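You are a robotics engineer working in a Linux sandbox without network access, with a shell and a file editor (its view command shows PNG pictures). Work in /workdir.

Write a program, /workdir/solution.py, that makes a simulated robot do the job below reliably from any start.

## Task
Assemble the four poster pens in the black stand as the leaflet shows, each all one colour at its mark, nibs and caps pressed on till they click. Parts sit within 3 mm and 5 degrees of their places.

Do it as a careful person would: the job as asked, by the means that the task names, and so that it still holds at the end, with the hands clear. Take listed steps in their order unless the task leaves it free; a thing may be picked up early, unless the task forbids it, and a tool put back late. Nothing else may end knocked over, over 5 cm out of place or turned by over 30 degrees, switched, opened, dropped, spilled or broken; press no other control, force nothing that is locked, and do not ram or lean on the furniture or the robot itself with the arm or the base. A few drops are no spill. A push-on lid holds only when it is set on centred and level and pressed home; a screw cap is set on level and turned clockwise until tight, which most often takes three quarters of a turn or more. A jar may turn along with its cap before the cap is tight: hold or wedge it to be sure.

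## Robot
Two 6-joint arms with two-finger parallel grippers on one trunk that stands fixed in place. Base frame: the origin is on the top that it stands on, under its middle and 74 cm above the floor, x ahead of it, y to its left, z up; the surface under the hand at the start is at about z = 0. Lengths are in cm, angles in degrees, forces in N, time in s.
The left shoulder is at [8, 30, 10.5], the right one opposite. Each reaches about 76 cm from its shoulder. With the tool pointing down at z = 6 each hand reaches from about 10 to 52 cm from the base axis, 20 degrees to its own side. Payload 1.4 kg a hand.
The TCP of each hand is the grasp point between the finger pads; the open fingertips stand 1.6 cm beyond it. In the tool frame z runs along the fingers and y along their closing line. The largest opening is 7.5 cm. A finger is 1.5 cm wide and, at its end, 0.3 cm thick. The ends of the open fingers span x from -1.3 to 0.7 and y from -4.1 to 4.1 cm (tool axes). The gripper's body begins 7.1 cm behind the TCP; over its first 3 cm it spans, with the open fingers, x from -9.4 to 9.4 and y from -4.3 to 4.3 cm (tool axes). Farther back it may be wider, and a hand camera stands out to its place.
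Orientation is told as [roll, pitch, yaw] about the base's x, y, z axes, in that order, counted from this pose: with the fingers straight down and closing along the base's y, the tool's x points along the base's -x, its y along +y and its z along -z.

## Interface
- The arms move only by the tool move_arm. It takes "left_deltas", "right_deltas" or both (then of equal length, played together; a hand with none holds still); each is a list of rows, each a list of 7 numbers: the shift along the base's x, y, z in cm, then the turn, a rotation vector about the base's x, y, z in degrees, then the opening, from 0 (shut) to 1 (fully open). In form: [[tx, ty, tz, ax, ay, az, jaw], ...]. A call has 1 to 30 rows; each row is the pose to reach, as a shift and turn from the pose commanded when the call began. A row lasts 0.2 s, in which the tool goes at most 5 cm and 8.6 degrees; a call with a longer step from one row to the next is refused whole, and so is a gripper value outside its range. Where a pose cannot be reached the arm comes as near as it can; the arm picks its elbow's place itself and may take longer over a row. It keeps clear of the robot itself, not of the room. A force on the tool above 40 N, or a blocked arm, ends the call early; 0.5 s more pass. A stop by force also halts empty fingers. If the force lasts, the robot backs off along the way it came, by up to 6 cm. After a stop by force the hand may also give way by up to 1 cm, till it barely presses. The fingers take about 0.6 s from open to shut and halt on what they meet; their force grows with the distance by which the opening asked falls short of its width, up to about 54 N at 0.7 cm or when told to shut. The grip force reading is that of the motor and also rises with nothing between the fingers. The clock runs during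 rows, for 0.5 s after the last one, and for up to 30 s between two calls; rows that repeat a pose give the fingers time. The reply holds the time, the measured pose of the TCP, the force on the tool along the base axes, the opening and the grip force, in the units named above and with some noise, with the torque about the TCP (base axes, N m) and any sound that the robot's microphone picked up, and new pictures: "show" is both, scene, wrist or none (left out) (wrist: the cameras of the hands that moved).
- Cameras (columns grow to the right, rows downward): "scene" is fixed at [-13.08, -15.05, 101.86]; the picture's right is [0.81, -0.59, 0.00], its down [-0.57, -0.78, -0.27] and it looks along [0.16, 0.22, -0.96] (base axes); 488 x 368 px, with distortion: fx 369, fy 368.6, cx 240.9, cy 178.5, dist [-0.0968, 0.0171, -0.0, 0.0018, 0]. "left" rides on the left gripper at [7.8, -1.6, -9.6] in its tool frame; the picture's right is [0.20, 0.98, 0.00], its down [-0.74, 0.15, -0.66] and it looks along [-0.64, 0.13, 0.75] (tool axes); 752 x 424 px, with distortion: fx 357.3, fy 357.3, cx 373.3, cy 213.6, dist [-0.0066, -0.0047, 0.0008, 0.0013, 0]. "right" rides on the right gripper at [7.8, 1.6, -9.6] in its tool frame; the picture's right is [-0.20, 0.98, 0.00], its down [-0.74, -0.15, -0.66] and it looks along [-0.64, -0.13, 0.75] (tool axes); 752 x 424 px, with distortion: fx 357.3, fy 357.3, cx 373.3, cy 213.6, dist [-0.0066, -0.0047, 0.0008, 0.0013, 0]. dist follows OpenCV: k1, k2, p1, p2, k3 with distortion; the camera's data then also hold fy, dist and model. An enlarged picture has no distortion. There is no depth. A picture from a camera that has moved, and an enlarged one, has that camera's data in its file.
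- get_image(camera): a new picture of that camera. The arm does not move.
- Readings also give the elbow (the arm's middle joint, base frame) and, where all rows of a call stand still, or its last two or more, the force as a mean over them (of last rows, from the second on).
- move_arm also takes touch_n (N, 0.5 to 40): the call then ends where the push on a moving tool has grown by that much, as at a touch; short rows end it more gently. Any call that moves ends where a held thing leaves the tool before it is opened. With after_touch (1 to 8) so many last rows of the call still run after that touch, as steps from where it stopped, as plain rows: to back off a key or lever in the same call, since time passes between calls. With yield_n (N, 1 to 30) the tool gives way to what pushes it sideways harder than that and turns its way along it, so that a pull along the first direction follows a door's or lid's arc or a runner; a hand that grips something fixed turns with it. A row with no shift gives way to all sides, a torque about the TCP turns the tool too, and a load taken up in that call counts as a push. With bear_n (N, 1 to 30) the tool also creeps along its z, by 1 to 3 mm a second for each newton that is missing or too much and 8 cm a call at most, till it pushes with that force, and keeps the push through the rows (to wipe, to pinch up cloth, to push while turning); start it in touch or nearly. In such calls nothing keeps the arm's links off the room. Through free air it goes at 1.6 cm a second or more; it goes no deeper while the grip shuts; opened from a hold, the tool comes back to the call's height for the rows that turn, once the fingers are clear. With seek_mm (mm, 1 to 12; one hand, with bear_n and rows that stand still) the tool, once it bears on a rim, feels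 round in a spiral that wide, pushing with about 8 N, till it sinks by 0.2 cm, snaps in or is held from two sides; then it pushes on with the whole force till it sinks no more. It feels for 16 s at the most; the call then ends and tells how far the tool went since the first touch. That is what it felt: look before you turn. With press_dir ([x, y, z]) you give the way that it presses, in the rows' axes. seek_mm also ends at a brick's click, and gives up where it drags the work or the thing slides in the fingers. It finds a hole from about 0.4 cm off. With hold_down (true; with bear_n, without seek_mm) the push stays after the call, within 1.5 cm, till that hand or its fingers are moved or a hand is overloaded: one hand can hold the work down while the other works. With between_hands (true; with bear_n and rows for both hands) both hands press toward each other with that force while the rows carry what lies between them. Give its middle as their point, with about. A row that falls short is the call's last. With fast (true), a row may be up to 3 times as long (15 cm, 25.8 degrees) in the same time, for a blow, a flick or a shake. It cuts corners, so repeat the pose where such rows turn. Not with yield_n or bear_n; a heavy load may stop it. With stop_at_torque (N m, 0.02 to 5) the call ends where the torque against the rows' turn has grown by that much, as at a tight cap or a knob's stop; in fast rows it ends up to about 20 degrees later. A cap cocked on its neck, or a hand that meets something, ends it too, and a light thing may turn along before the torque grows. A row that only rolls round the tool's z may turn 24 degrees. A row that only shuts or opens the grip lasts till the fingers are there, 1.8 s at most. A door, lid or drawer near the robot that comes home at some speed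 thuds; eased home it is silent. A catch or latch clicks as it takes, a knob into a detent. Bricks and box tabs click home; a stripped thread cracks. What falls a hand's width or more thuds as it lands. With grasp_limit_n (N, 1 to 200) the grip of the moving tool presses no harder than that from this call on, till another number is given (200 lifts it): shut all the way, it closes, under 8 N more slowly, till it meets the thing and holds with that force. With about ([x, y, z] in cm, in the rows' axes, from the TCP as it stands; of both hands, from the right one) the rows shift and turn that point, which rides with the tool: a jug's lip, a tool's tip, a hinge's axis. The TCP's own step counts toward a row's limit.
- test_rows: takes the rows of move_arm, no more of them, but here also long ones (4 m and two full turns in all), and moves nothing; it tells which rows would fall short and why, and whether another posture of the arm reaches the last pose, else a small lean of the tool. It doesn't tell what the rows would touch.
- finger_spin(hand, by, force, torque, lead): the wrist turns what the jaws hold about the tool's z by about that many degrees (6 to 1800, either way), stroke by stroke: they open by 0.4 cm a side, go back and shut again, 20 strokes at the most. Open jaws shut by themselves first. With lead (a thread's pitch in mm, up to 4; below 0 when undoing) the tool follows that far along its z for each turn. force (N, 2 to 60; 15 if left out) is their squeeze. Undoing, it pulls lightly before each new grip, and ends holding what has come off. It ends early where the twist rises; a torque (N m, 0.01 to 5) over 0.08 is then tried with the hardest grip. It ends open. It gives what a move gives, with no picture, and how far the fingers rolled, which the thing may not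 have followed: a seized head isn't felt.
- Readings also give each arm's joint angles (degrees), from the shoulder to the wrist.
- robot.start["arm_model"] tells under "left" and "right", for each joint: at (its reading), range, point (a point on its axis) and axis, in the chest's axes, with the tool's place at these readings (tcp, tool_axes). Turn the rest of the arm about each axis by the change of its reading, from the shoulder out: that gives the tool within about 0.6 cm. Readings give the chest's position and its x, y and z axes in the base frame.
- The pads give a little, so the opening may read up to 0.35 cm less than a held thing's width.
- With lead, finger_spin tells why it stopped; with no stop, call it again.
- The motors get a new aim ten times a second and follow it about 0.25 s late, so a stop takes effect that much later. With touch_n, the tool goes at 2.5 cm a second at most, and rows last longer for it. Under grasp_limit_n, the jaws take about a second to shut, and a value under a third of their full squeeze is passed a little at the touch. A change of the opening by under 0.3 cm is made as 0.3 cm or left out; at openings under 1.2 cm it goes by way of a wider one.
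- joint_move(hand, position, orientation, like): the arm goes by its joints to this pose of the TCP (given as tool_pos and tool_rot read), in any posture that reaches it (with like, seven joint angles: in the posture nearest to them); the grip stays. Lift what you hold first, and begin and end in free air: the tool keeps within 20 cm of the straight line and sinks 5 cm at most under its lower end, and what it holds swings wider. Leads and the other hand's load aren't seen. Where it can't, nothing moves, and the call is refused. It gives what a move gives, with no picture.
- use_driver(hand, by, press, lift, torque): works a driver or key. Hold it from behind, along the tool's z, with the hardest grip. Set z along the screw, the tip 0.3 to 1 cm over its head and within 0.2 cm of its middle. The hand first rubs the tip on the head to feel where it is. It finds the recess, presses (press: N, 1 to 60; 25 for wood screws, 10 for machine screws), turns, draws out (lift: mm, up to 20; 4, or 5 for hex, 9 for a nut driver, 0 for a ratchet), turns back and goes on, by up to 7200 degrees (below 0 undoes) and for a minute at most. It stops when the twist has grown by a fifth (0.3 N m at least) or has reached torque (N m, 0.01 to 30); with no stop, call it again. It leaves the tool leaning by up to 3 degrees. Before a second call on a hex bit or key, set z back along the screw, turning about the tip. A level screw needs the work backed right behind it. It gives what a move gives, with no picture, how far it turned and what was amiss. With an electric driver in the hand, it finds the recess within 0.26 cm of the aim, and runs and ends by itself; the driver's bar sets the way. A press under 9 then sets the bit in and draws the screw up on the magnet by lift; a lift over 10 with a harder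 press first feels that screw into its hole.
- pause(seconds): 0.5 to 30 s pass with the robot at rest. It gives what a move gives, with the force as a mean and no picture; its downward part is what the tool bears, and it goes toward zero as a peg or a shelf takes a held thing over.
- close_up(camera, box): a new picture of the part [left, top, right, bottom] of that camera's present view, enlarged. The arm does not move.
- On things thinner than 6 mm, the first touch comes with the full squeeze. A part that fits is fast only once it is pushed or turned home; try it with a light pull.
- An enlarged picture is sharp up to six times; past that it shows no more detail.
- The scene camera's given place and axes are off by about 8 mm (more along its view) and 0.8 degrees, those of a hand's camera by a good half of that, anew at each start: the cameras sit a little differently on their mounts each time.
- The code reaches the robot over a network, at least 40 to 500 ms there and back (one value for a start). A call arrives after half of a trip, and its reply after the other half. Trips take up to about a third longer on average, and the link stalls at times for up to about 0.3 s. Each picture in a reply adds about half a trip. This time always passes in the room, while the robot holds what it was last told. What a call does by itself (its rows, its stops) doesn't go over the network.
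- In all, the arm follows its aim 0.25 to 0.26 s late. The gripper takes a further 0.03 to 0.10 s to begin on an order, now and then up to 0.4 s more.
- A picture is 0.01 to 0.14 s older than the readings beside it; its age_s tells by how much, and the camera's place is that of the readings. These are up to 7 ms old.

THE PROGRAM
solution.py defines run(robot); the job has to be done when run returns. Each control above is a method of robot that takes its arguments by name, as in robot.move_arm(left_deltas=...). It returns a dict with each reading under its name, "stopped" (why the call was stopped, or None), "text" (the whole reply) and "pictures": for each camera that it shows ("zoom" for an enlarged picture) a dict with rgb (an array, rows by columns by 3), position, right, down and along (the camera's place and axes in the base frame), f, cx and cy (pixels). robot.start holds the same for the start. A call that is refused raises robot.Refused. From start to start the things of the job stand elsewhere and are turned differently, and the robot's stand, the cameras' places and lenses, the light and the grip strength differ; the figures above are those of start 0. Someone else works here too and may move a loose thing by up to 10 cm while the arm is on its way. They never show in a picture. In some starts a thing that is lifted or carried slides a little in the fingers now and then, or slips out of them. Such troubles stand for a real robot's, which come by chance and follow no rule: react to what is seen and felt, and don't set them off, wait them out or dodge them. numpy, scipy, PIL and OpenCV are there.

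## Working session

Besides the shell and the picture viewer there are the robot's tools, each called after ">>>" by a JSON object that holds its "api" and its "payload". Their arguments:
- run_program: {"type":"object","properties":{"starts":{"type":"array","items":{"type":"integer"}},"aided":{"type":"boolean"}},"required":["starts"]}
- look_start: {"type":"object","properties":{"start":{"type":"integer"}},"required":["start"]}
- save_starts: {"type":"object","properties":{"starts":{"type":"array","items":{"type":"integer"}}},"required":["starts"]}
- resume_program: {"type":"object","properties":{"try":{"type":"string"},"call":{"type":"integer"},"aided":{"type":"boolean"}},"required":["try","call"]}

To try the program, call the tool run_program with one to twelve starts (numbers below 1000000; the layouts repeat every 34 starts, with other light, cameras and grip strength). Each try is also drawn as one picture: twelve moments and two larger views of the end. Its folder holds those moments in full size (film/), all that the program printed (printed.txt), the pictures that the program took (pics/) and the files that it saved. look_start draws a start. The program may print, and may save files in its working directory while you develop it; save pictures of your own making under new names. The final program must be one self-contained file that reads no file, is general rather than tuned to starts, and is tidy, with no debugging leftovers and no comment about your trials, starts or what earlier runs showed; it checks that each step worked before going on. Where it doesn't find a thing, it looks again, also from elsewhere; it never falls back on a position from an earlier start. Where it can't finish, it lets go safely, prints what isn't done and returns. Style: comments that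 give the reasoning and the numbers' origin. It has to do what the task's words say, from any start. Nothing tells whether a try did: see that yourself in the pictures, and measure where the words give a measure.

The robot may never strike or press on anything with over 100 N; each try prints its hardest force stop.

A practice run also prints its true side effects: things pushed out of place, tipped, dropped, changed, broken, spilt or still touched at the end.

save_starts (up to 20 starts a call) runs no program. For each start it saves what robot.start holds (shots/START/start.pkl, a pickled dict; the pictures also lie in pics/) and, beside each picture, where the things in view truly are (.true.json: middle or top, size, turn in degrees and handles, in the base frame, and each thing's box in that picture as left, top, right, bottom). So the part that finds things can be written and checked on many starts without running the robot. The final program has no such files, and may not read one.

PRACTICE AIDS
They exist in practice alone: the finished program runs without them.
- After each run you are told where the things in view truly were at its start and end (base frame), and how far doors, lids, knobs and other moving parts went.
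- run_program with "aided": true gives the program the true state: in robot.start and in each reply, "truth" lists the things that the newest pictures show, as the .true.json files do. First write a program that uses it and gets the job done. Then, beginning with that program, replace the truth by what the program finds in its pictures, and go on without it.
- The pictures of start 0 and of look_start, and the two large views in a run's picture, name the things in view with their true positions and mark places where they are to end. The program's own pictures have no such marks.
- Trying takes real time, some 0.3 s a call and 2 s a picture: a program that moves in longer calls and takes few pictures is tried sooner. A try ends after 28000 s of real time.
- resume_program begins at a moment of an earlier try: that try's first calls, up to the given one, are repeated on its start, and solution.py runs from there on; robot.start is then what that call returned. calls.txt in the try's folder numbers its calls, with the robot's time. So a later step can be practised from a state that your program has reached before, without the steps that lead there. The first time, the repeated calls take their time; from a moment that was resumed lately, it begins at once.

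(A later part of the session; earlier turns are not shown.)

```bash
cd /workdir; ls; ls runs | tail; wc -l src/*.py dev/*.py; cat runs/019_start17/log.txt | head -150
```

```text
__pycache__
dev
pics
runs
shots
solution.py
src
start0
tmp
011_start17
012_start17
013_start17
014_start17
015_start17
016_start17
017_start17
018_start17
019_start17
019_start4
   156 src/10_geom.py
   168 src/20_space.py
   194 src/30_view.py
   172 src/35_colour.py
   122 src/40_arm.py
   100 src/45_calib.py
   126 src/50_parts.py
   213 src/55_find.py
   287 src/60_cell.py
   140 src/70_grips.py
   311 src/80_job.py
    67 dev/ana.py
    79 dev/base.py
     2 dev/blob.py
    37 dev/common.py
    25 dev/e1.py
    34 dev/e2.py
    31 dev/e3.py
    10 dev/e4.py
    29 dev/e5.py
     8 dev/e6.py
     9 dev/e7.py
     8 dev/ed.py
    12 dev/fake.py
    17 dev/full.py
    53 dev/off.py
     9 dev/shots.py
  2419 total
seen #0 yellow barrel m0.34 f0.38 n112 [16.66 28.11  0.63] tilt 116.7
seen #0 green barrel m0.62 f0.80 n138 [22.29 28.3   0.6 ] tilt 0.3
seen #0 red core m0.41 f0.52 n52 [22.79 33.31  0.54] tilt 0.1
seen #0 yellow core m0.96 f0.97 n78 [17.05 28.3   0.67] tilt 0.2
   flip 0.71 0.81
seen #1 yellow cap m0.43 f0.81 n59 [ 22.36 -13.39   2.48] tilt 95.1
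seen #1 red nib m0.89 f1.00 n160 [ 12.01 -17.65   1.58] tilt 100.7
seen #1 yellow nib m0.81 f0.91 n140 [17.01 -8.95  0.85] tilt 0.6
seen #1 green nib m0.57 f0.79 n139 [17.03 -3.92  0.86] tilt 0.6
seen #1 blue nib m0.71 f0.88 n146 [ 17.02 -13.94   0.9 ] tilt 0.6
seen #2 yellow barrel m0.26 f0.31 n168 [ 22.64 -12.02   3.95] tilt 110.4
seen #2 blue barrel m0.13 f0.17 n191 [22.57 -7.65  3.3 ] tilt 107.6
seen #2 red core m0.12 f0.42 n33 [22.98 -2.91  0.03] tilt 0.1
seen #2 green core m0.17 f0.25 n80 [ 22.85 -16.64  -0.18] tilt 1.0
seen #2 blue core m0.26 f0.36 n72 [ 20.01 -14.69   0.54] tilt 70.7
   flip 1.0 0.55
seen #2 red cap m0.65 f1.00 n48 [22.22 -4.04  1.25] tilt 0.1
   flip 1.0 0.68
seen #2 yellow cap m0.97 f1.00 n118 [ 22.3  -13.7    1.89] tilt 1.5
   flip 0.91 0.57
seen #2 green cap m0.88 f0.91 n104 [ 22.25 -18.95   1.61] tilt 0.5
   flip 0.99 0.7
seen #2 blue cap m0.97 f0.99 n118 [22.25 -8.88  1.62] tilt 0.7
seen #3 red barrel m0.15 f0.24 n220 [ 19.63 -11.12   1.01] tilt 73.1
seen #3 red core m0.11 f0.17 n81 [22.8  -3.09  1.99] tilt 89.9
   flip 1.0 0.71
seen #3 red cap m0.98 f1.00 n119 [22.27 -3.89  1.53] tilt 0.4
seen #4 red barrel m0.90 f0.97 n158 [22.39 33.09  0.41] tilt 0.5
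seen #4 blue barrel m0.82 f0.92 n198 [22.37 38.23  0.59] tilt 0.3
seen #4 red core m0.96 f0.97 n79 [17.15 38.22  0.64] tilt 0.1
seen #4 blue core m0.97 f0.99 n76 [17.13 33.16  0.58] tilt 0.1
seen #5 yellow barrel m0.34 f0.45 n154 [22.39 43.   -0.07] tilt 1.5
seen #5 green core m0.94 f0.96 n81 [17.21 43.29  8.75] tilt 179.2
seen #6 yellow barrel m0.91 f0.94 n204 [22.28 43.59  0.63] tilt 0.5
SURVEYED 45 []
plan red barrel left lean 13 open 3.10 cost 0.45 0.83 [1.02 0.   8.4 ]
anchor rack f1.00 n36 [ 0.32  0.01  0.02  0.05 -0.02 -0.26]
inspect #7 red barrel m0.89 f0.93 n202 [22.43 33.58  0.59] tilt 0.3
   rested [-0.01  0.    0.01]
pick open 3.10 cost 0.93
   miss (12 7 21) (-13 -1 -20) (-3 -4 3)
grip 1.72 25.6 [-0.01  0.02  0.07]
   miss (-6 7 31) (4 2 1) (1 0 -1)
TROUBLE the hand has no room to put the red barrel in
TROUBLE the hand has no room to put the red barrel in
TROUBLE the hand has no room to put the red barrel in
plan yellow barrel left lean -53 open 3.10 cost 4.20 5.59 [-6.86 -0.    4.89]
anchor rack f0.90 n41 [-0.12 -0.39 -0.05 -0.15  0.17  0.51]
inspect #8 yellow barrel m0.74 f0.82 n181 [22.28 43.53  0.71] tilt 0.8
   rested [ 0.01 -0.01 -0.1 ]
TROUBLE the yellow barrel needs another grip
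   miss (-13 -5 33)
plan green barrel left lean -53 open 3.10 cost 4.45 5.57 [-6.86  0.    4.89]
anchor rack f1.00 n75 [ 0.48 -0.26 -0.01 -0.12 -0.   -0.11]
doubt #9 green barrel m0.35 f0.53 n189 [22.35 28.57  0.65] tilt 0.5
inspect #9 green barrel m0.36 f0.54 n189 [22.35 28.57  0.65] tilt 0.5
TROUBLE the green barrel is not where it was
plan blue barrel left lean -35 open 3.10 cost 2.65 4.53 [-5.23  0.    6.66]
anchor rack f0.91 n74 [ 0.45 -0.22  0.03 -0.06 -0.1  -0.12]
doubt #10 blue barrel m0.47 f0.59 n162 [22.35 38.57  0.65] tilt 0.3
inspect #10 blue barrel m0.91 f1.00 n47 [22.41 38.56  9.92] tilt 179.7
   rested [0. 0. 0.]
TROUBLE the blue barrel needs another grip
   miss (-13 2 14)
plan yellow barrel None None
TROUBLE there is no grip for the yellow barrel
TROUBLE the left arm found no free way
plan blue barrel None None
TROUBLE there is no grip for the blue barrel
plan yellow barrel None None
TROUBLE there is no grip for the yellow barrel
TROUBLE the left arm found no free way
plan blue barrel None None
TROUBLE there is no grip for the blue barrel
STAGE DONE barrel 298.5 227.1
STAGE DONE core 298.5 227.1
Traceback (most recent call last):
  File "solution.py", line 2037, in run
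    v=job.look_over(np.array([job.seat(job.parts[NIB,c]) for c in range(4)]),[],(16,22))
                              ~~~~~~~~^^^^^^^^^^^^^^^^^^
  File "solution.py", line 1725, in seat
    return carry(self.base_of(part).pose, [(height + entry) * Z])[0] - entry * Z
           ~~~~~^^^^^^^^^^^^^^^^^^^^^^^^^^^^^^^^^^^^^^^^^^^^^^^^^
  File "solution.py", line 42, in carry
    return np.asarray(points, float) @ np.swapaxes(a[..., :3, :3], -1, -2) + a[..., None, :3, 3]
                                                   ~^^^^^^^^^^^^^
TypeError: 'NoneType' object is not subscriptable
```

```bash
cd /workdir; cat src/80_job.py
```

```text
# ------------------------------------------------------------------------------------------------
# The assembly
# ------------------------------------------------------------------------------------------------

HOLE_FLOOR = 1.0
# For each shape: what it goes into or onto, the height of its foot over that one's foot when it is
# home, and how far above that the two first meet. The barrel's height counts from the table.
SEATS = {BARREL: (None, HOLE_FLOOR, STAND_SIZE[2] - HOLE_FLOOR), CORE: (BARREL, 0.35, 8.85),
         NIB: (BARREL, 8.4, 0.8), CAP: (NIB, 1.08, 3.0)}
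HOVER = 1.8  # above the meeting place: more than the arm sags, plus the calibration's error
CORE_DEPTH = 5.0  # the fingers cannot follow the core into the barrel; from there it slides home
CARRY_FORCE = 30


def between_pads(held):
    """The nearest pose (tool frame) that flat pads allow: the axis in their middle plane."""
    return shift(held[:3, 3] * [1, 0, 1]) @ turn(1, np.degrees(np.arctan2(held[0, 2], held[2, 2])))


def upright_at(tool, held, place):
    """The tool pose nearest to this one in which the held part stands upright at place."""
    now = tool @ held
    axis = np.cross(now[:3, 2], Z)
    straight = twist(np.r_[0, 0, 0, unit(axis) * angle_between(now[:3, 2], Z)]) @ now
    return pose(straight[:3, :3], place) @ inverse(held)


def correct(views, move):
    """Moves the arm of these pictures within the model of the room."""
    views[0].arm.local = move @ views[0].arm.local
    for view in views:
        view.place()


class Job(Cell):
    stand_in_doubt = False

    def base_of(self, part):
        return self.parts.get((SEATS[part.shape][0], part.colour))

    def seat(self, part):
        """Where the part's foot is to end. A pen may lean a little, so its top is what counts."""
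        _, height, entry = SEATS[part.shape]
        if part.shape is BARREL:
            return carry(self.stand, [[SLOT_X[part.colour], HOLE_Y, height]])[0]
        return carry(self.base_of(part).pose, [(height + entry) * Z])[0] - entry * Z

    def way_in(self, part):
        """The part's pose where the fingers let go, and how far above that it hovers."""
        entry = SEATS[part.shape][2]
        depth = 2.5 if part.shape is CORE else entry
        return shift(self.seat(part) + (entry - depth) * Z), depth + HOVER

    def anchor(self, views, mark, hiding=(), spread=1.0):
        """Corrects the arm's calibration where it is now, by the stand or a rack in its pictures."""
        solids = self.solids([mark]) + list(hiding)
        known, outline = (self.stand, stand_outline(solids)) if mark is STAND else (mark.top, mark.outline(solids))
        fit = fit_outline(views, outline, known, spread * np.array([0.5, 0.5, 0.4, 0.8, 0.8, 1]), 0.7 * spread)
        note("anchor", "stand" if mark is STAND else "rack", "f%.2f n%d" % (fit.found, fit.count), untwist(inverse(known) @ fit.pose))
        if fit.found < 0.6 or fit.count < 15:
            return False
        correct(views, known @ inverse(fit.pose))
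        return True

    def inspect(self, arm, part):
        """Measures a resting part, and its near neighbours, from the waiting hand."""
        marks = sorted([STAND] + self.racks,
                       key=lambda mark: length((self.stand if mark is STAND else mark.top)[:2, 3] - part.pose[:2, 3]))
        wide = arm.look()
        anchored = any(self.anchor([wide], mark) for mark in marks[:2])
        hull = part.shape.hull(part.pose)
        near = [other for other in self.parts.values() if other is not part and not other.fitted
                and any(solid.distance(hull).min() < 2 for solid in other.solids())]
        view = arm.frame(np.vstack([other.shape.hull(other.pose) for other in [part] + near]), 1.0)
        solids = self.solids([part])
        fit = fit_part([view], part, part.pose, solids, reach=0.6)
        if fit.merit < SURE[part.shape]:
            note_fit("doubt", view, part, fit)
            known = [other for other in self.parts.values() if other is not part]
            found = find_part(view, part, unexplained(view, self.screens(), known), solids, self.support)
            fit = found if found and found.merit > fit.merit else fit
        fit = right_way_round(view, part, fit, solids)
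        note_fit("inspect", view, part, fit)
        if fit.merit < SURE[part.shape] - 0.15:
            part.lose(part.pose)
            raise Trouble("the %s is not where it was" % part.name)
        # So near, the part's size tells its distance as well as an anchor does, and better than the calibration.
        part.pose = rested(view, part.shape, fit.pose, self.support)
        correct([view], shift((0.5 if anchored else 1) * (part.pose - fit.pose)[:3, 3]))
        note("   rested", (part.pose - fit.pose)[:3, 3])
        for other in near:
            fit = fit_part([view], other, other.pose, self.solids([other]), reach=0.6)
            note_fit("near", view, other, fit)
            if fit.merit > SURE[other.shape]:
                other.pose = rested(view, other.shape, fit.pose, self.support)

    def grasp(self, part, pick, force):
        """Shuts the fingers on a part; gives the pick as it was finally made."""
        arm = pick.arm
        self.go(arm, arm.joints_for(raised(pick.tool, pick.rise)))
        arm.set_jaw(pick.opening)
        self.inspect(arm, part)
        pick = next(picks(self, arm, part, pick), None)
        if pick is None:
            raise Trouble("the %s needs another grip" % part.name)
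        note("pick open %.2f cost %.2f" % (pick.opening, pick.cost))
        arm.set_jaw(pick.opening)
        for height in np.linspace(pick.rise - 1.1, 0, int(pick.rise))[:-1]:
            arm.settle(raised(pick.tool, height), (0.25, 0.4), 4)
        arm.settle(pick.tool, (0.18, 0.12), 5)
        arm.set_jaw(0, grasp_limit_n=force)
        note("grip", arm.opening, arm.reply[arm.side + "_gripper_force"], arm.miss(pick.tool))
        # The pads give by up to 0.35 cm.
        if not -0.38 < arm.opening - 2 * HOLDS[part.shape][0] < 0.15:
            arm.set_jaw(pick.opening)
            raise Trouble("the fingers missed the %s" % part.name)
        arm.part, arm.held = part, between_pads(inverse(arm.tool) @ part.pose)
        return pick

    def fetch(self, part):
        pick = plan(self, part, *self.way_in(part))
        if pick is None:
            raise Trouble("there is no grip for the %s" % part.name)
        pick = self.grasp(part, pick, CARRY_FORCE)
        part.pose, start = None, pick.arm.tool
        for height in np.linspace(0, pick.rise, 4)[1:]:
            pick.arm.slide(raised(start, height))
        return pick.arm

    def aim(self, arm, first):
        """Measures the held part and its place in one picture."""
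        part, base = arm.part, self.base_of(arm.part)
        mouth = self.seat(part) + SEATS[part.shape][2] * Z
        views = [arm.look()] if first else []
        anchored = first and self.anchor(views, STAND, part.solids(arm.tool @ arm.held))
        shown = [part.shape.hull(arm.tool @ arm.held), circle(mouth, 1, 8)[0]] + [mouth - 3.5 * Z] * bool(base)
        views.append(arm.frame(np.vstack(shown), 0.9))
        view, hiding = views[-1], part.solids(arm.tool @ arm.held)
        if base:
            spread = [0.15, 0.15, 0.05, 1, 1] if anchored else [0.4, 0.4, 0.15, 1, 1] if first else [0.1, 0.1, 0.03, 0.3, 0.3]
            fit = fit_part(views, base, base.pose, self.solids([base]) + hiding, spread, 0.5 if first else 0.25)
            note_fit("target", view, base, fit)
            note("   moved", untwist(inverse(base.pose) @ fit.pose))
            seen = fit.found > 0.55 and fit.count > 20
            base.pose = fit.pose if seen else base.pose
        else:
            seen = self.anchor(views, STAND, hiding, 0.3)
        if first and not seen:
            self.stand_in_doubt = True
            raise Trouble("the place for the %s is not where it was" % part.name)
        guess, solids = view.tool @ arm.held, self.solids()
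        fit = fit_part([view], part, guess, solids, [0.3, 0.2, 0.3, 2, 3] if first else [0.15, 0.1, 0.1, 0.7, 1], 0.5 if first else 0.25)
        if fit.found < 0.7:  # it may have slid or swung between the pads
            note_fit("doubt", view, part, fit)
            grip = shift(carry(inverse(arm.held), [FINGERTIP / 2])[0] * Z)
            fits = [fit_part([view], part, guess @ grip @ shift([x, 0, z]) @ turn(1, swing) @ inverse(grip), solids, [0.4, 0.2, 0.4, 2, 5], 0.5)
                    for x, z, swing in grid([0], [-1.4, -0.7, 0, 0.7], [-20, -10, 0, 10, 20])]
            best = max(fits, key=lambda fit: fit.found * min(fit.count, 60))
            fit = best if best.found > fit.found + 0.1 else fit
        note_fit("held", view, part, fit)
        note("   moved in hand", untwist(inverse(guess) @ fit.pose), "off", fit.pose[:3, 3] - self.seat(part))
        if fit.found > 0.5:
            arm.held = inverse(view.tool) @ fit.pose

    def over_seat(self, arm, height):
        """The tool's pose in which the held part is this high above where it first meets its place."""
        return upright_at(arm.tool, arm.held, self.seat(arm.part) + (SEATS[arm.part.shape][2] + height) * Z)

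    def insert(self, arm):
        part = arm.part
        goal, rise = self.way_in(part)
        tool, cost = placings(self, arm, part, arm.held, goal, rise)
        if cost == np.inf:
            raise Trouble("the hand has no room to put the %s in" % part.name)
        self.go(arm, arm.joints_for(raised(tool, rise)))
        self.aim(arm, True)
        arm.snapped = False
        arm.settle(self.over_seat(arm, 0.9), (0.3, 0.3), 3)
        for attempt in range(9):
            above = arm.command
            # Going steadily down keeps the joints' friction on one side, and the errors small.
            for height in (0.6, 0.35):
                arm.slide(self.over_seat(arm, height))
            if attempt % 3 == 0:
                self.aim(arm, False)
            for height in (0.1, -0.2):
                arm.slide(self.over_seat(arm, height))
            if arm.settle(self.over_seat(arm, -0.5), (np.inf, 0.22), 2):
                break
            note("blocked")
            arm.play(np.linspace(arm.command, above, 4)[1:])
            arm.slide(self.over_seat(arm, 1.0))
        else:
            raise Trouble("the %s does not go in" % part.name)
        depth = SEATS[part.shape][2] - (0.1 if part.shape is BARREL else 0.25)
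        if part.shape is CORE:
            depth = min(CORE_DEPTH, carry(inverse(arm.held), PAD_RIM)[:, 2].min() - 0.4)
        for height in np.linspace(-0.5, -depth, int(depth / 0.7) + 1)[1:]:
            if not arm.settle(self.over_seat(arm, height), (np.inf, 0.25), 3):
                break
        part.fitted = True
        note("in", (arm.tool @ arm.held)[:3, 3] - self.seat(part), arm.reply[arm.side + "_ft_force"])

    def press(self, arm):
        """Pushes straight down on the held part, harder step by step, till it snaps."""
        part = arm.part
        arm.set_jaw(0, grasp_limit_n=200)
        rest = arm.command
        for force in range(6, 40, 3):
            if arm.snapped or abs(arm.reply[arm.side + "_ft_force"][2]) > 36:
                break
            # The joints are springs: these offsets make them push along the pen and not to the side.
            lead = torques(arm.true_links(arm.q), self.seat(part), -force * Z) / STIFFNESS
            if not arm.play(np.linspace(arm.command, rest + lead, 3)[1:]):
                break
            note("press", force, (arm.tool @ arm.held)[:3, 3] - self.seat(part), arm.reply[arm.side + "_ft_force"])
        arm.play(np.linspace(arm.command, rest, 5)[1:])
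        part.clicked = arm.snapped

    def release(self, arm):
        """Opens the fingers and lifts them clear of the part."""
        part, arm.part = arm.part, None
        part.pose = arm.tool @ arm.held
        arm.play([arm.q + 0.3 * (arm.command - arm.q)], jaw=2 * HOLDS[part.shape][0] + 1)
        tips = carry(arm.tool, [[-0.65, 0, 1.6], [FINGER_FRONT, 0, 1.6]])[:, 2].min()
        away = raised(arm.tool, part.shape.hull(part.pose)[:, 2].max() - tips + 1.2)
        arm.slide(stepped(arm.tool, step_between(arm.tool, away) / 3))
        arm.settle(away, (0.5, 0.5), 2)

    def check(self, arm, part):
        """Looks whether the part has gone home."""
        shown = self.base_of(part) if part.shape is CORE else part
        part.pose = shift(self.seat(part))
        views = [arm.look()]
        self.anchor(views, STAND)
        views.append(arm.frame(np.vstack([shown.shape.hull(shown.pose), part.pose[:3, 3] - Z]), 1.0))
        fit = fit_part(views, shown, shown.pose, self.solids([shown]), [0.2, 0.2, 0.5, 2, 2])
        note_fit("check", views[-1], shown, fit)
        note("   off", fit.pose[:3, 3] - self.seat(shown))
        if fit.found < 0.6 or length(fit.pose[:3, 3] - self.seat(shown)) > 0.8:
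            if not part.clicked:
                part.lose(part.pose)
                raise Trouble("the %s is not in its place" % part.name)
        else:
            shown.pose = fit.pose

    def advance(self, part):
        """Takes a part from wherever it is to its place, and presses it home if it is one that snaps."""
        arm = next((arm for arm in self.arms if arm.part is part), None)
        if self.stand_in_doubt:
            self.find_stand_again()
            self.stand_in_doubt = False
        if not part.fitted:
            if arm is None and part.pose is None:
                self.search(part)
            arm = arm or self.fetch(part)
            self.insert(arm)
            # Fingers that lie across the pen cannot press: the wrist would give way.
            if part.shape in (NIB, CAP) and (arm.snapped or angle_between(arm.tool[:3, 2], -Z) < 35):
                self.press(arm)
            self.release(arm)
            self.check(arm, part)
        if not self.done(part):
            pick = plan(self, part, None, 0)
            if pick is None:
                raise Trouble("there is no grip to press the %s with" % part.name)
            arm = pick.arm
            arm.snapped = False
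            self.grasp(part, pick, 200)
            self.press(arm)
            self.release(arm)
            self.check(arm, part)
        if not self.done(part):
            raise Trouble("the %s did not snap" % part.name)

    def done(self, part):
        return part.fitted and (part.clicked or part.shape in (BARREL, CORE))

    def recover(self):
        """After a trouble: notes what has slipped out, and lifts the hands off the work."""
        for arm in self.arms:
            if arm.part and arm.opening < HOLDS[arm.part.shape][0]:
                note("lost", arm.part.name, arm.tool[:3, 3])
                arm.part.lose(arm.tool)
                arm.part = None
            elif arm.part and arm.part.fitted:
                self.release(arm)
            for _ in range(4):
                up = raised(arm.tool, 1.2)
                if self.space(arm, arm.opening).clearance(arm.q)[0] > 1 or joint_room(arm.joints_for(up)) < 0:
                    break
                arm.slide(up)

    def stage(self, shape):
        """One step of the leaflet, for all pens that have come this far."""
        before = SHAPES[:SHAPES.index(shape)]
        parts = [self.parts[shape, colour] for colour in range(4) if all(self.done(self.parts[s, colour]) for s in before)]
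        while True:
            # A part in a hand comes first, one that gave trouble last: its neighbours may make room.
            left = [part for part in parts if not self.done(part) and part.failures < 3]
            if not left:
                return
            part = min(left, key=lambda part: (all(arm.part is not part for arm in self.arms), part.failures,
                                               part.pose is None or part.pose[2, 2] < 0.9))
            try:
                self.advance(part)
            except Trouble as trouble:
                note("TROUBLE", trouble)
                part.failures += 1
                self.recover()
```

```bash
cd /workdir; cat src/40_arm.py
```

```text
# ------------------------------------------------------------------------------------------------
# One arm: its readings, its calibration and its moves
# ------------------------------------------------------------------------------------------------

class Trouble(Exception):
    """A step did not work out; the caller looks again and retries."""


class Arm:
    def __init__(self, robot, side):
        self.robot, self.side = robot, side
        self.lens = Lens(robot.start["pictures"][side])
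        self.white = np.ones(3)
        self.mount = self.finger_mount = nominal_mount(side)
        # The calibration, and a correction of it that holds where the hand is now.
        self.errors, self.base, self.local = np.zeros(6), np.eye(4), np.eye(4)
        self.part, self.held = None, None  # what it holds, and that thing's pose in the tool frame
        self.snapped = False
        self.read(robot.start)
        self.command, self.jaw = self.q.copy(), self.opening

    def read(self, reply):
        turned = Rotation.from_euler("xyz", reply[self.side + "_tool_rot"], degrees=True).as_matrix()
        self.q = backward(self.side, pose(turned, reply[self.side + "_tool_pos"]) @ FINGERS_DOWN)
        self.opening = reply[self.side + "_gripper_width"]
        self.reply = reply
        self.snapped |= any(line.startswith("heard") and ("snap" in line or "click" in line)
                            for line in reply.get("text", "").splitlines())

    def true_links(self, q):
        return [self.local @ self.base @ frame for frame in links(self.side, q + self.errors + sag(q))]

    def true_tool(self, q):
        return self.local @ self.base @ forward(self.side, q + self.errors + sag(q))

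    def joints_for(self, tool):
        q = backward(self.side, inverse(self.local @ self.base) @ tool) - self.errors
        return q - sag(q - sag(q))

    @property
    def tool(self):
        return self.true_tool(self.q)

    def play(self, rows, jaw=None, **options):
        """Commands these joint poses, one every 0.2 s."""
        self.jaw = self.jaw if jaw is None else jaw
        for first in range(0, len(rows), 30):
            chunk = np.array(rows[first:first + 30])
            steps = step_between(forward(self.side, self.command), forward(self.side, chunk))
            deltas = np.c_[steps, np.full(len(chunk), np.clip(self.jaw / FULL_OPENING, 0, 1))].tolist()
            reply = self.robot.move_arm(**{self.side + "_deltas": deltas}, **options)
            self.read(reply)
            self.command = chunk[-1]
            note_text(reply, self)
            if reply["stopped"] or "out of reach" in reply["text"]:
                note("STOP", [l for l in reply["text"].split("\n") if "reach" in l], reply["stopped"], chunk[-1])
                self.command = self.q.copy()
                return False
        return True

    def follow(self, way, speed=2.5):
        rows = []
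        for a, b in zip(way, way[1:]):
            q = np.linspace(a, b, 20)
            steps = step_between(forward(self.side, q[:-1]), forward(self.side, q[1:]))
            count = int(19 * max(length(steps[:, :3]).max() / speed, length(steps[:, 3:]).max() / (2.8 * speed))) + 1
            rows += list(np.linspace(a, b, count + 1)[1:])
        return self.play(rows + rows[-1:])

    def slide(self, goal, speed=0.8, **options):
        """Moves the tool along a straight line. The command keeps its lead over the reading, which is
        what gravity and friction take; so repeating the move makes up for what is left."""
        step = step_between(self.tool, goal)
        count = int(max(length(step[:3]), length(step[3:]) / 4) / speed) + 1
        rows = self.joints_for(stepped(self.tool, step * np.linspace(0, 1, count + 1)[1:, None]))
        if joint_room(rows).min() < -1:
            raise Trouble("the %s arm cannot reach" % self.side)
        if not self.play(rows[[*range(count), -1]] + self.command - self.q, **options):
            raise Trouble("the %s arm was stopped" % self.side)
        note_miss(self.miss(goal))
        return self.miss(goal)

    def miss(self, goal):
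        """How far the held part's foot, or else the fingertips, still have to go."""
        point = [self.held[:3, 3] if self.part else FINGERTIP]
        return (carry(goal, point) - carry(self.tool, point))[0]

    def settle(self, goal, within, tries):
        """Repeats a move till it ends near enough (sideways, in height): the joints stick and slip."""
        for _ in range(tries):
            miss = self.slide(goal)
            if length(miss[:2]) < within[0] and abs(miss[2]) < within[1]:
                return True
        return False

    def set_jaw(self, opening, **options):
        change = abs(opening - self.jaw)
        if 0.03 < change < 0.35:  # the gripper does not make small changes
            self.play([self.command], jaw=opening + 0.7)
        if change > 0.03 or options:
            self.play([self.command], jaw=opening, **options)

    def look(self):
        picture = self.robot.get_image(camera=self.side)["pictures"][self.side]
        white = white_of(picture["rgb"])
        self.white = self.white if white is None else white
        return View(picture, self)

    def zoom(self, px, times):
        half = self.lens.size / 2 / times
        middle = np.clip(px, half, self.lens.size - half)
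        box = [int(v) for v in np.r_[middle - half, middle + half]]
        return View(self.robot.close_up(camera=self.side, box=box)["pictures"]["zoom"], self)


    def frame(self, points, margin):
        """An enlarged picture of these points, with a margin in cm round them."""
        points = carry(inverse(self.tool @ self.mount), points)
        px, spare = self.lens.pixels(points), margin * self.lens.f / points[:, 2:]
        low, high = np.maximum((px - spare).min(0), 0), np.minimum((px + spare).max(0), self.lens.size)
        return self.zoom((low + high) / 2, np.clip((self.lens.size / np.maximum(high - low, 1)).min(), 1.2, 5))
```

```bash
cd /workdir; cat src/70_grips.py; cat src/20_space.py
```

```text
# ------------------------------------------------------------------------------------------------
# Grips. The part's axis lies between the pads; the fingers may lean from along it (0) to across it.
# ------------------------------------------------------------------------------------------------

# For each shape: its radius where it is held, that stretch of its length, and the heights down to
# which the fingers may come. They leave free what goes into a hole, and keep off the nib's flange.
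HOLDS = {BARREL: (0.9, 3.2, 9.2, [6.8, 5.2, 3.6]), CORE: (0.58, 2.8, 7.8, [5.6, 4.2, 2.8]),
         NIB: (0.68, 1.1, 2.4, [1.22, 1.5]), CAP: (0.975, 0.2, 3.75, [1.5, 0.7, 2.3])}
# At this lean the wrist is right above the part, so that pressing does not bend it.
BEST_LEAN = 13
PAD_RIM = np.array([[x, 0, z] for z in np.linspace(1.6, -1.6, 33) for x in np.linspace(finger_at(z)[0], FINGER_FRONT, 12)])


def grips_of(shape):
    """The tool's poses in the part's frame, their leans, and their costs."""
    _, low, high, feet = HOLDS[shape]
    lean, reach, foot = grid(np.arange(BEST_LEAN - 102, 92, 6), np.arange(-1.5, 1.6, 0.12), feet).T
    tools = shift(reach[:, None] * X) @ turn(1, -lean) @ FINGERS_DOWN @ shift(-FINGERTIP)
    pad = carry(tools, PAD_RIM)
    tools[:, 2, 3] += foot - np.where(abs(pad[..., 0]) < 0.8, pad[..., 2], 9).min(1)
    # The line of contact should be long, and well inside the pad.
    x, _, z = np.moveaxis(carry(inverse(tools), np.linspace(low, high, 60)[:, None] * Z), -1, 0)
    inside = np.min([1.6 - z, z + 2, FINGER_FRONT - x, 0.75 * (x - finger_at(z)[0])], 0)
    contact = ramp(inside, 0, 0.45).mean(1) * (high - low)
    cost = 2 * ramp(contact, 1.1, 0.3) + ramp(contact, 2.2, 0) + abs(lean - BEST_LEAN) / 30
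    # The camera has to see the part's foot and what is below it: its picture ends 10 degrees off the
    # tool's z. The top of a long part must stay out of the gripper's body.
    x, _, z = np.moveaxis(carry(inverse(tools), [-1.5 * Z, shape.length * Z]), -1, 0)
    sight = np.degrees(np.arctan2(7.8 - x[:, 0], 9.6 + z[:, 0]))
    cost += ramp(sight, 19, 13) + 0.4 * abs(feet[0] - foot)
    good = (contact > 0.35) & (sight > 13) & (z[:, 1] > -4.5)
    return tools[good], lean[good], cost[good]


GRIPS = {shape: grips_of(shape) for shape in SHAPES}


def raised(at, height):
    return shift(np.multiply.outer(height, Z)) @ at


def stretch(arm, at):
    """The cost of working far from the shoulder, where the joints' friction moves the hand most."""
    return 2 * ramp(length(at[:2, 3] - [6, 30 * SIDES[arm.side]]), 30, 70)


class Pick:
    """A way to take a part: the tool's pose and opening, and how far above it the hand waits."""

    def __init__(self, arm, cost, tool, opening, lean, rise, held):
        self.arm, self.cost, self.tool, self.opening, self.lean, self.rise = arm, cost, tool, opening, lean, rise
        self.held = held  # the part in the tool frame, once the fingers have shut


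def picks(cell, arm, part, near=None):
    """Yields the best pick at each lean, the likeliest leans first; near limits them to one hand pose."""
    grips, leans, costs = GRIPS[part.shape]
    waist, upright = HOLDS[part.shape][0], abs(part.pose[2, 2]) > 0.9
    turns = np.arange(0, 360, 15 if upright else 6)
    spin, number = grid(turns, np.arange(len(grips))).astype(int).T
    tools = along(part.pose[:3, 2], part.pose[:3, 3]) @ turn(2, spin) @ grips[number]
    tips = carry(tools, [[-0.65, 0, 1.6], [FINGER_FRONT, 0, 1.6]])[..., 2].min(1)
    top = part.shape.hull(part.pose)[:, 2].max()
    # The hand may sag by a centimetre on arrival; on the way back the part has to leave its hole.
    rise = np.maximum(top - tips + 1.5, part.shape.sunk + 1.3)
    room = np.minimum(joint_room(arm.joints_for(tools)), joint_room(arm.joints_for(raised(tools, rise))))
    cost = costs[number] + ramp(room, 15, 3) + 5 * abs(tools[:, 2, 1]) + stretch(arm, part.pose)
    usable = (room > 3) & (abs(tools[:, 2, 1]) < 0.23) & (tools[:, 2, 2] < -0.3) & (tips > 0.05)
    if near is not None:
        apart = length(step_between(near.tool, tools)[:, 3:])
        usable, cost = usable & (leans[number] == near.lean) & (apart < 25), cost + apart / 20
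    # The gaps between the part and the two fingers; in a tight spot one or both have to be small.
    gaps = [(0.65, 0.65), (0.35, 0.35)] if upright else list(itertools.product((0.65, 0.35, 0.2, 0.05), repeat=2))
    local = [solid for solid in cell.solids([part]) if solid.distance(part.pose[None, :3, 3])[0] < part.shape.length + 4]
    for lean in sorted(set(leans[number[usable]]), key=lambda lean: cost[usable & (leans[number] == lean)].min()):
        rows = np.flatnonzero(usable & (leans[number] == lean))
        if upright:  # nothing limits the depth of the grip, so the best few will do
            rows = rows[costs[number[rows]] <= np.sort(np.unique(costs[number[rows]]))[:3][-1]]
        options = []
        for a, b in gaps:
            opening, beside = 2 * waist + a + b, tools[rows] @ shift(Y * (a - b) / 2)
            points = hand_balls(arm.side, opening)
            points = carry(beside, points[points[:, 2] > -1.5, :3])
            # Raised a little, the fingers' clearance is that to the sides and not that to what is below.
            touch, side = (np.min([solid.distance(points + height * Z).min(1) for solid in local]
                                  + [points[..., 2].min(1) + height], 0) for height in (0, 0.35))
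            play = np.minimum(side, min(a, b))
            total = cost[rows] + 4 * ramp(play, 0.35, 0) + 0.5 * ramp(min(a, b), 0.65, 0.05) + 0.3 * ramp(touch, 0.15, 0)
            options += [(total[k], rows[k], opening, beside[k]) for k in np.flatnonzero((touch > 0.02) & (side > 0.04))]
        best, checked = None, set()
        for total, row, opening, tool in sorted(options, key=lambda option: option[0]):
            if best and total > best.cost:
                break
            if spin[row] in checked:
                continue
            checked.add(spin[row])
            space = cell.space(arm, opening, [part], other_at=parked(cell.other(arm).side))
            body = space.clearance(arm.joints_for(raised(tool, np.array([0, rise[row]]))), fingertips=False).min()
            total += 2 * ramp(body, 1.5, 0.4)
            if body > 0.4 and (best is None or total < best.cost):
                best = Pick(arm, total, tool, opening, lean, rise[row], inverse(turn(2, spin[row]) @ grips[number[row]]))
        if best:
            yield best


def placings(cell, arm, part, held, goal, rise):
    """The best tool pose that puts the held part at goal, coming from rise cm above; and its cost."""
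    tools = goal @ turn(2, np.arange(0, 360, 10)) @ inverse(held)
    q = arm.joints_for(raised(tools[:, None], np.array([0, rise / 2, rise])))
    room = joint_room(q).min(1)
    tools, q, room = tools[room > 4], q[room > 4], room[room > 4]
    if not len(tools):
        return None, np.inf
    pen = [other for other in cell.parts.values() if other.colour == part.colour and other.fitted]
    space = cell.space(arm, 2 * HOLDS[part.shape][0] + 1, [part] + pen, other_at=parked(cell.other(arm).side))
    clear = space.clearance(q.reshape(-1, 6)).reshape(-1, 3).min(1)
    # The camera should see the place past the other pens.
    eyes = (raised(tools, rise) @ arm.mount)[:, :3, 3]
    mouth, others = carry(goal, circle(Z * (rise - 1.5), 1.0, 8)[0]), cell.solids([part] + pen)
    hidden = np.array([in_shadow(mouth, eye, others, 0.1).mean() for eye in eyes])
    cost = 2 * ramp(clear, 1.8, 0.4) + 1.5 * ramp(room, 20, 4) + 3 * hidden + 1.5 * stretch(arm, goal) + abs(q[:, 0, 4]) / 90
    cost[clear < 0.4] = np.inf
    return tools[cost.argmin()], cost.min()


def plan(cell, part, goal, rise):
    """The cheapest pick from which the part can be put at goal (any pick if goal is None), or None."""
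    best, best_cost = None, np.inf
    for arm in cell.arms:
        for pick in picks(cell, arm, part):
            if pick.cost > best_cost + 1.5:
                break
            cost = pick.cost + 0.3 * (abs(arm.q - parked(arm.side)).max() < 8) + cell.random.uniform(0, 0.8 * part.failures)
            if cost < best_cost and goal is not None:
                cost += placings(cell, arm, part, pick.held, goal, rise)[1]
            if cost < best_cost:
                best, best_cost = pick, cost
    note("plan", part.name, best and '%s lean %d open %.2f cost %.2f %.2f' % (best.arm.side, best.lean, best.opening, best.cost, best_cost), best and best.held[:3, 3])
    return best

# ------------------------------------------------------------------------------------------------
# Clearance and path planning. The arm is a cloud of balls (x, y, z, radius); the room is boxes and
# rods with a signed distance. The hand's shape was measured in pictures of it from the side.
# ------------------------------------------------------------------------------------------------

FINGER_FRONT = 0.6  # tool x of the fingers' straight edge, on the camera's side
FINGER_Z = np.array([1.6, 1.45, 1.0, 0.0, -1.0, -1.5, -2.0, -3.0, -4.0, -5.0, -5.3, -6.2])
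FINGER_BACK = np.array([-0.65, -0.8, -1.2, -2.05, -3.0, -3.45, -3.9, -4.95, -6.3, -8.7, -9.5, -9.5])
FINGER_THICK = np.array([0.2, 0.29, 0.38, 0.55, 0.72, 0.88, 1.09, 1.5, 1.91, 2.32, 2.45, 2.45])
FINGERTIP, FULL_OPENING = np.array([0, 0, 1.6]), 7.5


def finger_at(z):
    """Back edge and thickness of a finger at the tool's z."""
    return np.interp(-z, -FINGER_Z, FINGER_BACK), np.interp(-z, -FINGER_Z, FINGER_THICK)


def ball_chain(start, end, radius, count):
    return np.c_[np.linspace(start, end, count), np.full(count, radius)]


def hand_balls(side, opening):
    balls = []
    for z in (1.6, 1.0, 0.3, -0.5, -1.4, -2.3, -3.2, -4.2, -5.2, -6.2):
        back, thick = finger_at(z)
        across = np.linspace(back, FINGER_FRONT, int((FINGER_FRONT - back) / (0.9 if z > -2 else 1.6)) + 2)
        depths = (0, thick) if z > -4.5 else (thick,)
        balls += [(x, s * (opening / 2 + d), z, 0) for x in across for s in (-1, 1) for d in depths]
    rail = np.c_[grid([-8.3, -6.3, -4.4, -2.5, -0.8], [-3.3, -1.1, 1.1, 3.3], [-7.3]), np.full(20, 1.2)]
    camera = np.array([8.7, -1.8 * SIDES[side], -10.8])
    return np.vstack([balls, rail, ball_chain([-4.4, 0, -10], [-4.4, 0, -19], 3.1, 5),
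                      ball_chain([-8, 0, -9.5], [-8, 0, -10], 2.0, 1),
                      ball_chain([-1, 0, -12.4], camera, 0.9, 7), ball_chain(camera, camera, 2.0, 1)])


LINK_BALLS = {1: ball_chain([0, 0, 13], [0, 0, UPPER_ARM], 3.6, 5),
              2: np.vstack([ball_chain([-4, 0, 0], [0, 0, FOREARM], 3.6, 8), [[-1, 0, 0, 5.5]]]),
              3: np.array([[6.5, 0, -WRIST, 3.6], [3, 0, -3, 3.6]])}


def arm_balls(frames, hand):
    """Centres and radii of all balls of an arm; those of the hand come first."""
    sets = [(frames[-1], hand)] + [(frames[k], balls) for k, balls in LINK_BALLS.items()]
    return (np.concatenate([carry(frame, balls[:, :3]) for frame, balls in sets], -2),
            np.concatenate([balls[:, 3] for _, balls in sets]))


class Box:
    colour = None

    def __init__(self, middle, size, margin=0.0):
        self.pose, self.into, self.half, self.margin = middle, inverse(middle), np.asarray(size) / 2, margin
        self.middle, self.span = middle[:3, 3], length(self.half) + margin

    def distance(self, points):
        out = abs(points @ self.into[:3, :3].T + self.into[:3, 3]) - self.half
        return length(np.maximum(out, 0)) + np.minimum(out.max(-1), 0) - self.margin


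class Rod:
    """A cylinder with flat ends."""

    def __init__(self, start, end, radius, colour=None):
        start, end = np.asarray(start, float), np.asarray(end, float)
        self.middle, self.axis, self.half = (start + end) / 2, unit(end - start), length(end - start) / 2
        self.radius, self.span, self.colour = radius, np.hypot(self.half, radius), colour

    def distance(self, points):
        offset = points - self.middle
        lengthwise = offset @ self.axis
        across = np.sqrt(np.maximum((offset**2).sum(-1) - lengthwise**2, 0)) - self.radius
        beyond = abs(lengthwise) - self.half
        return np.hypot(np.maximum(across, 0), np.maximum(beyond, 0)) + np.minimum(np.maximum(across, beyond), 0)


def robot_body():
    """The mast, which leans back, and the arms' feet."""
    solids = [Rod([0, 0, 0], [0, 0, 9], 5.0), Rod([0, 0, 8], [-22, 0, 85], 3.2)]
    for y in (30, -30):
        solids += [Box(shift([5.6, y, 0.2]), (8, 20.5, 0.6)), Rod([6, y, 0], [6, y, 14], 4.6)]
    return solids


class Space:
    """Clearance of one arm, with a given opening and what it holds, among fixed solids."""

    FAR = 3.0  # more clearance than this is of no interest

    def __init__(self, arm, opening, solids):
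        self.arm, self.solids = arm, solids
        self.hand = np.vstack([hand_balls(arm.side, opening)] + ([arm.part.shape.balls(arm.held)] if arm.part else []))

    def clearance(self, q, fingertips=True):
        q = np.atleast_2d(q)
        room = np.full(len(q), -9.0)
        valid = np.flatnonzero(joint_room(q) > 0)
        for first in range(0, len(valid), 200):
            chunk = valid[first:first + 200]
            room[chunk] = self._clearance(q[chunk], self.hand if fingertips else self.hand[self.hand[:, 2] < -1.5])
        return room

    def _clearance(self, q, hand):
        frames = self.arm.true_links(q)
        centres, radii = arm_balls(frames, hand)
        centres = centres.astype(np.float32)
        gaps = centres[..., 2] - radii
        low, high = (centres - radii[:, None]).min(1), (centres + radii[:, None]).max(1)
        hand_low, hand_high = centres[:, :len(hand)].min(1) - 3.1, centres[:, :len(hand)].max(1) + 3.1
        room = np.minimum(gaps.min(1), self.FAR)
        for solid in self.solids:
            for part, (a, b) in ((slice(len(hand)), (hand_low, hand_high)),
                                 (slice(len(hand), None), (low, high))):
                near = length(solid.middle - np.clip(solid.middle, a, b)) < solid.span + room
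                if near.any():
                    gap = (solid.distance(centres[near, part]) - radii[part]).min(1)
                    room[near] = np.minimum(room[near], gap)
        # The hand against its own upper arm.
        upper = carry(inverse(frames[1]), centres[:, :len(hand)])
        own = Rod([0, 0, 0], [0, 0, UPPER_ARM], 4.2).distance(upper) - radii[:len(hand)]
        return np.minimum(room, own.min(1))

    def sweep(self, a, b):
        """Joint poses from a to b, about a centimetre of the hand's travel apart."""
        travel = length((b - a) * [0.7, 0.7, 0.6, 0.45, 0.35, 0.22])
        return np.linspace(a, b, int(travel) + 2)

    def path(self, start, goal, random):
        """Way points from start to goal by two random trees, or None."""
        ends = np.array([start, goal])
        end_room = self.clearance(ends)

        def free(a, b):
            # 1.5 cm covers the arm's lag at speed; near a tight end, that end's clearance has to do.
            q = self.sweep(a, b)
            apart = abs(q[:, None] - ends).max(-1)
            need = np.minimum(1.5, (end_room - 0.1 + 0.08 * np.maximum(apart - 2, 0)).min(1))
            return all((self.clearance(q[k::4]) >= need[k::4]).all() for k in range(min(4, len(q))))

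        def branch(tree, k):
            return [] if k < 0 else branch(tree, tree[k][1]) + [tree[k][0]]

        way = [start, goal] if free(start, goal) else None
        trees = [[(start, -1)], [(goal, -1)]]
        for count in range(0 if way else 500):
            mine, other = trees[count % 2], trees[1 - count % 2]
            # Most ways lead over the things, so the samples lean towards a raised, bent-back arm.
            aim = ends[count % 2] + random.uniform(0, 1) * (ends[1 - count % 2] - ends[count % 2])
            aim = aim + ([0, -6, -14, -14, 0, 0] + random.normal(size=6) * 12) * random.uniform(0.3, 1.5 + count / 100)
            aim = np.clip(aim, JOINT_RANGE[:, 0] + 2, JOINT_RANGE[:, 1] - 2)
            k = int(np.argmin([length(node - aim) for node, _ in mine]))
            aim = mine[k][0] + (aim - mine[k][0]) * min(1, random.uniform(10, 60) / length(aim - mine[k][0]))
            if not free(mine[k][0], aim):
                continue
            mine.append((aim, k))
            j = int(np.argmin([length(node - aim) for node, _ in other]))
            if free(aim, other[j][0]):
                way = branch(mine, len(mine) - 1) + branch(other, j)[::-1]
                way = way[::-1] if count % 2 else way
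                break
        k = 0
        while way and k < len(way) - 2:
            if free(way[k], way[k + 2]):
                del way[k + 1]
            else:
                k += 1
        return way
```

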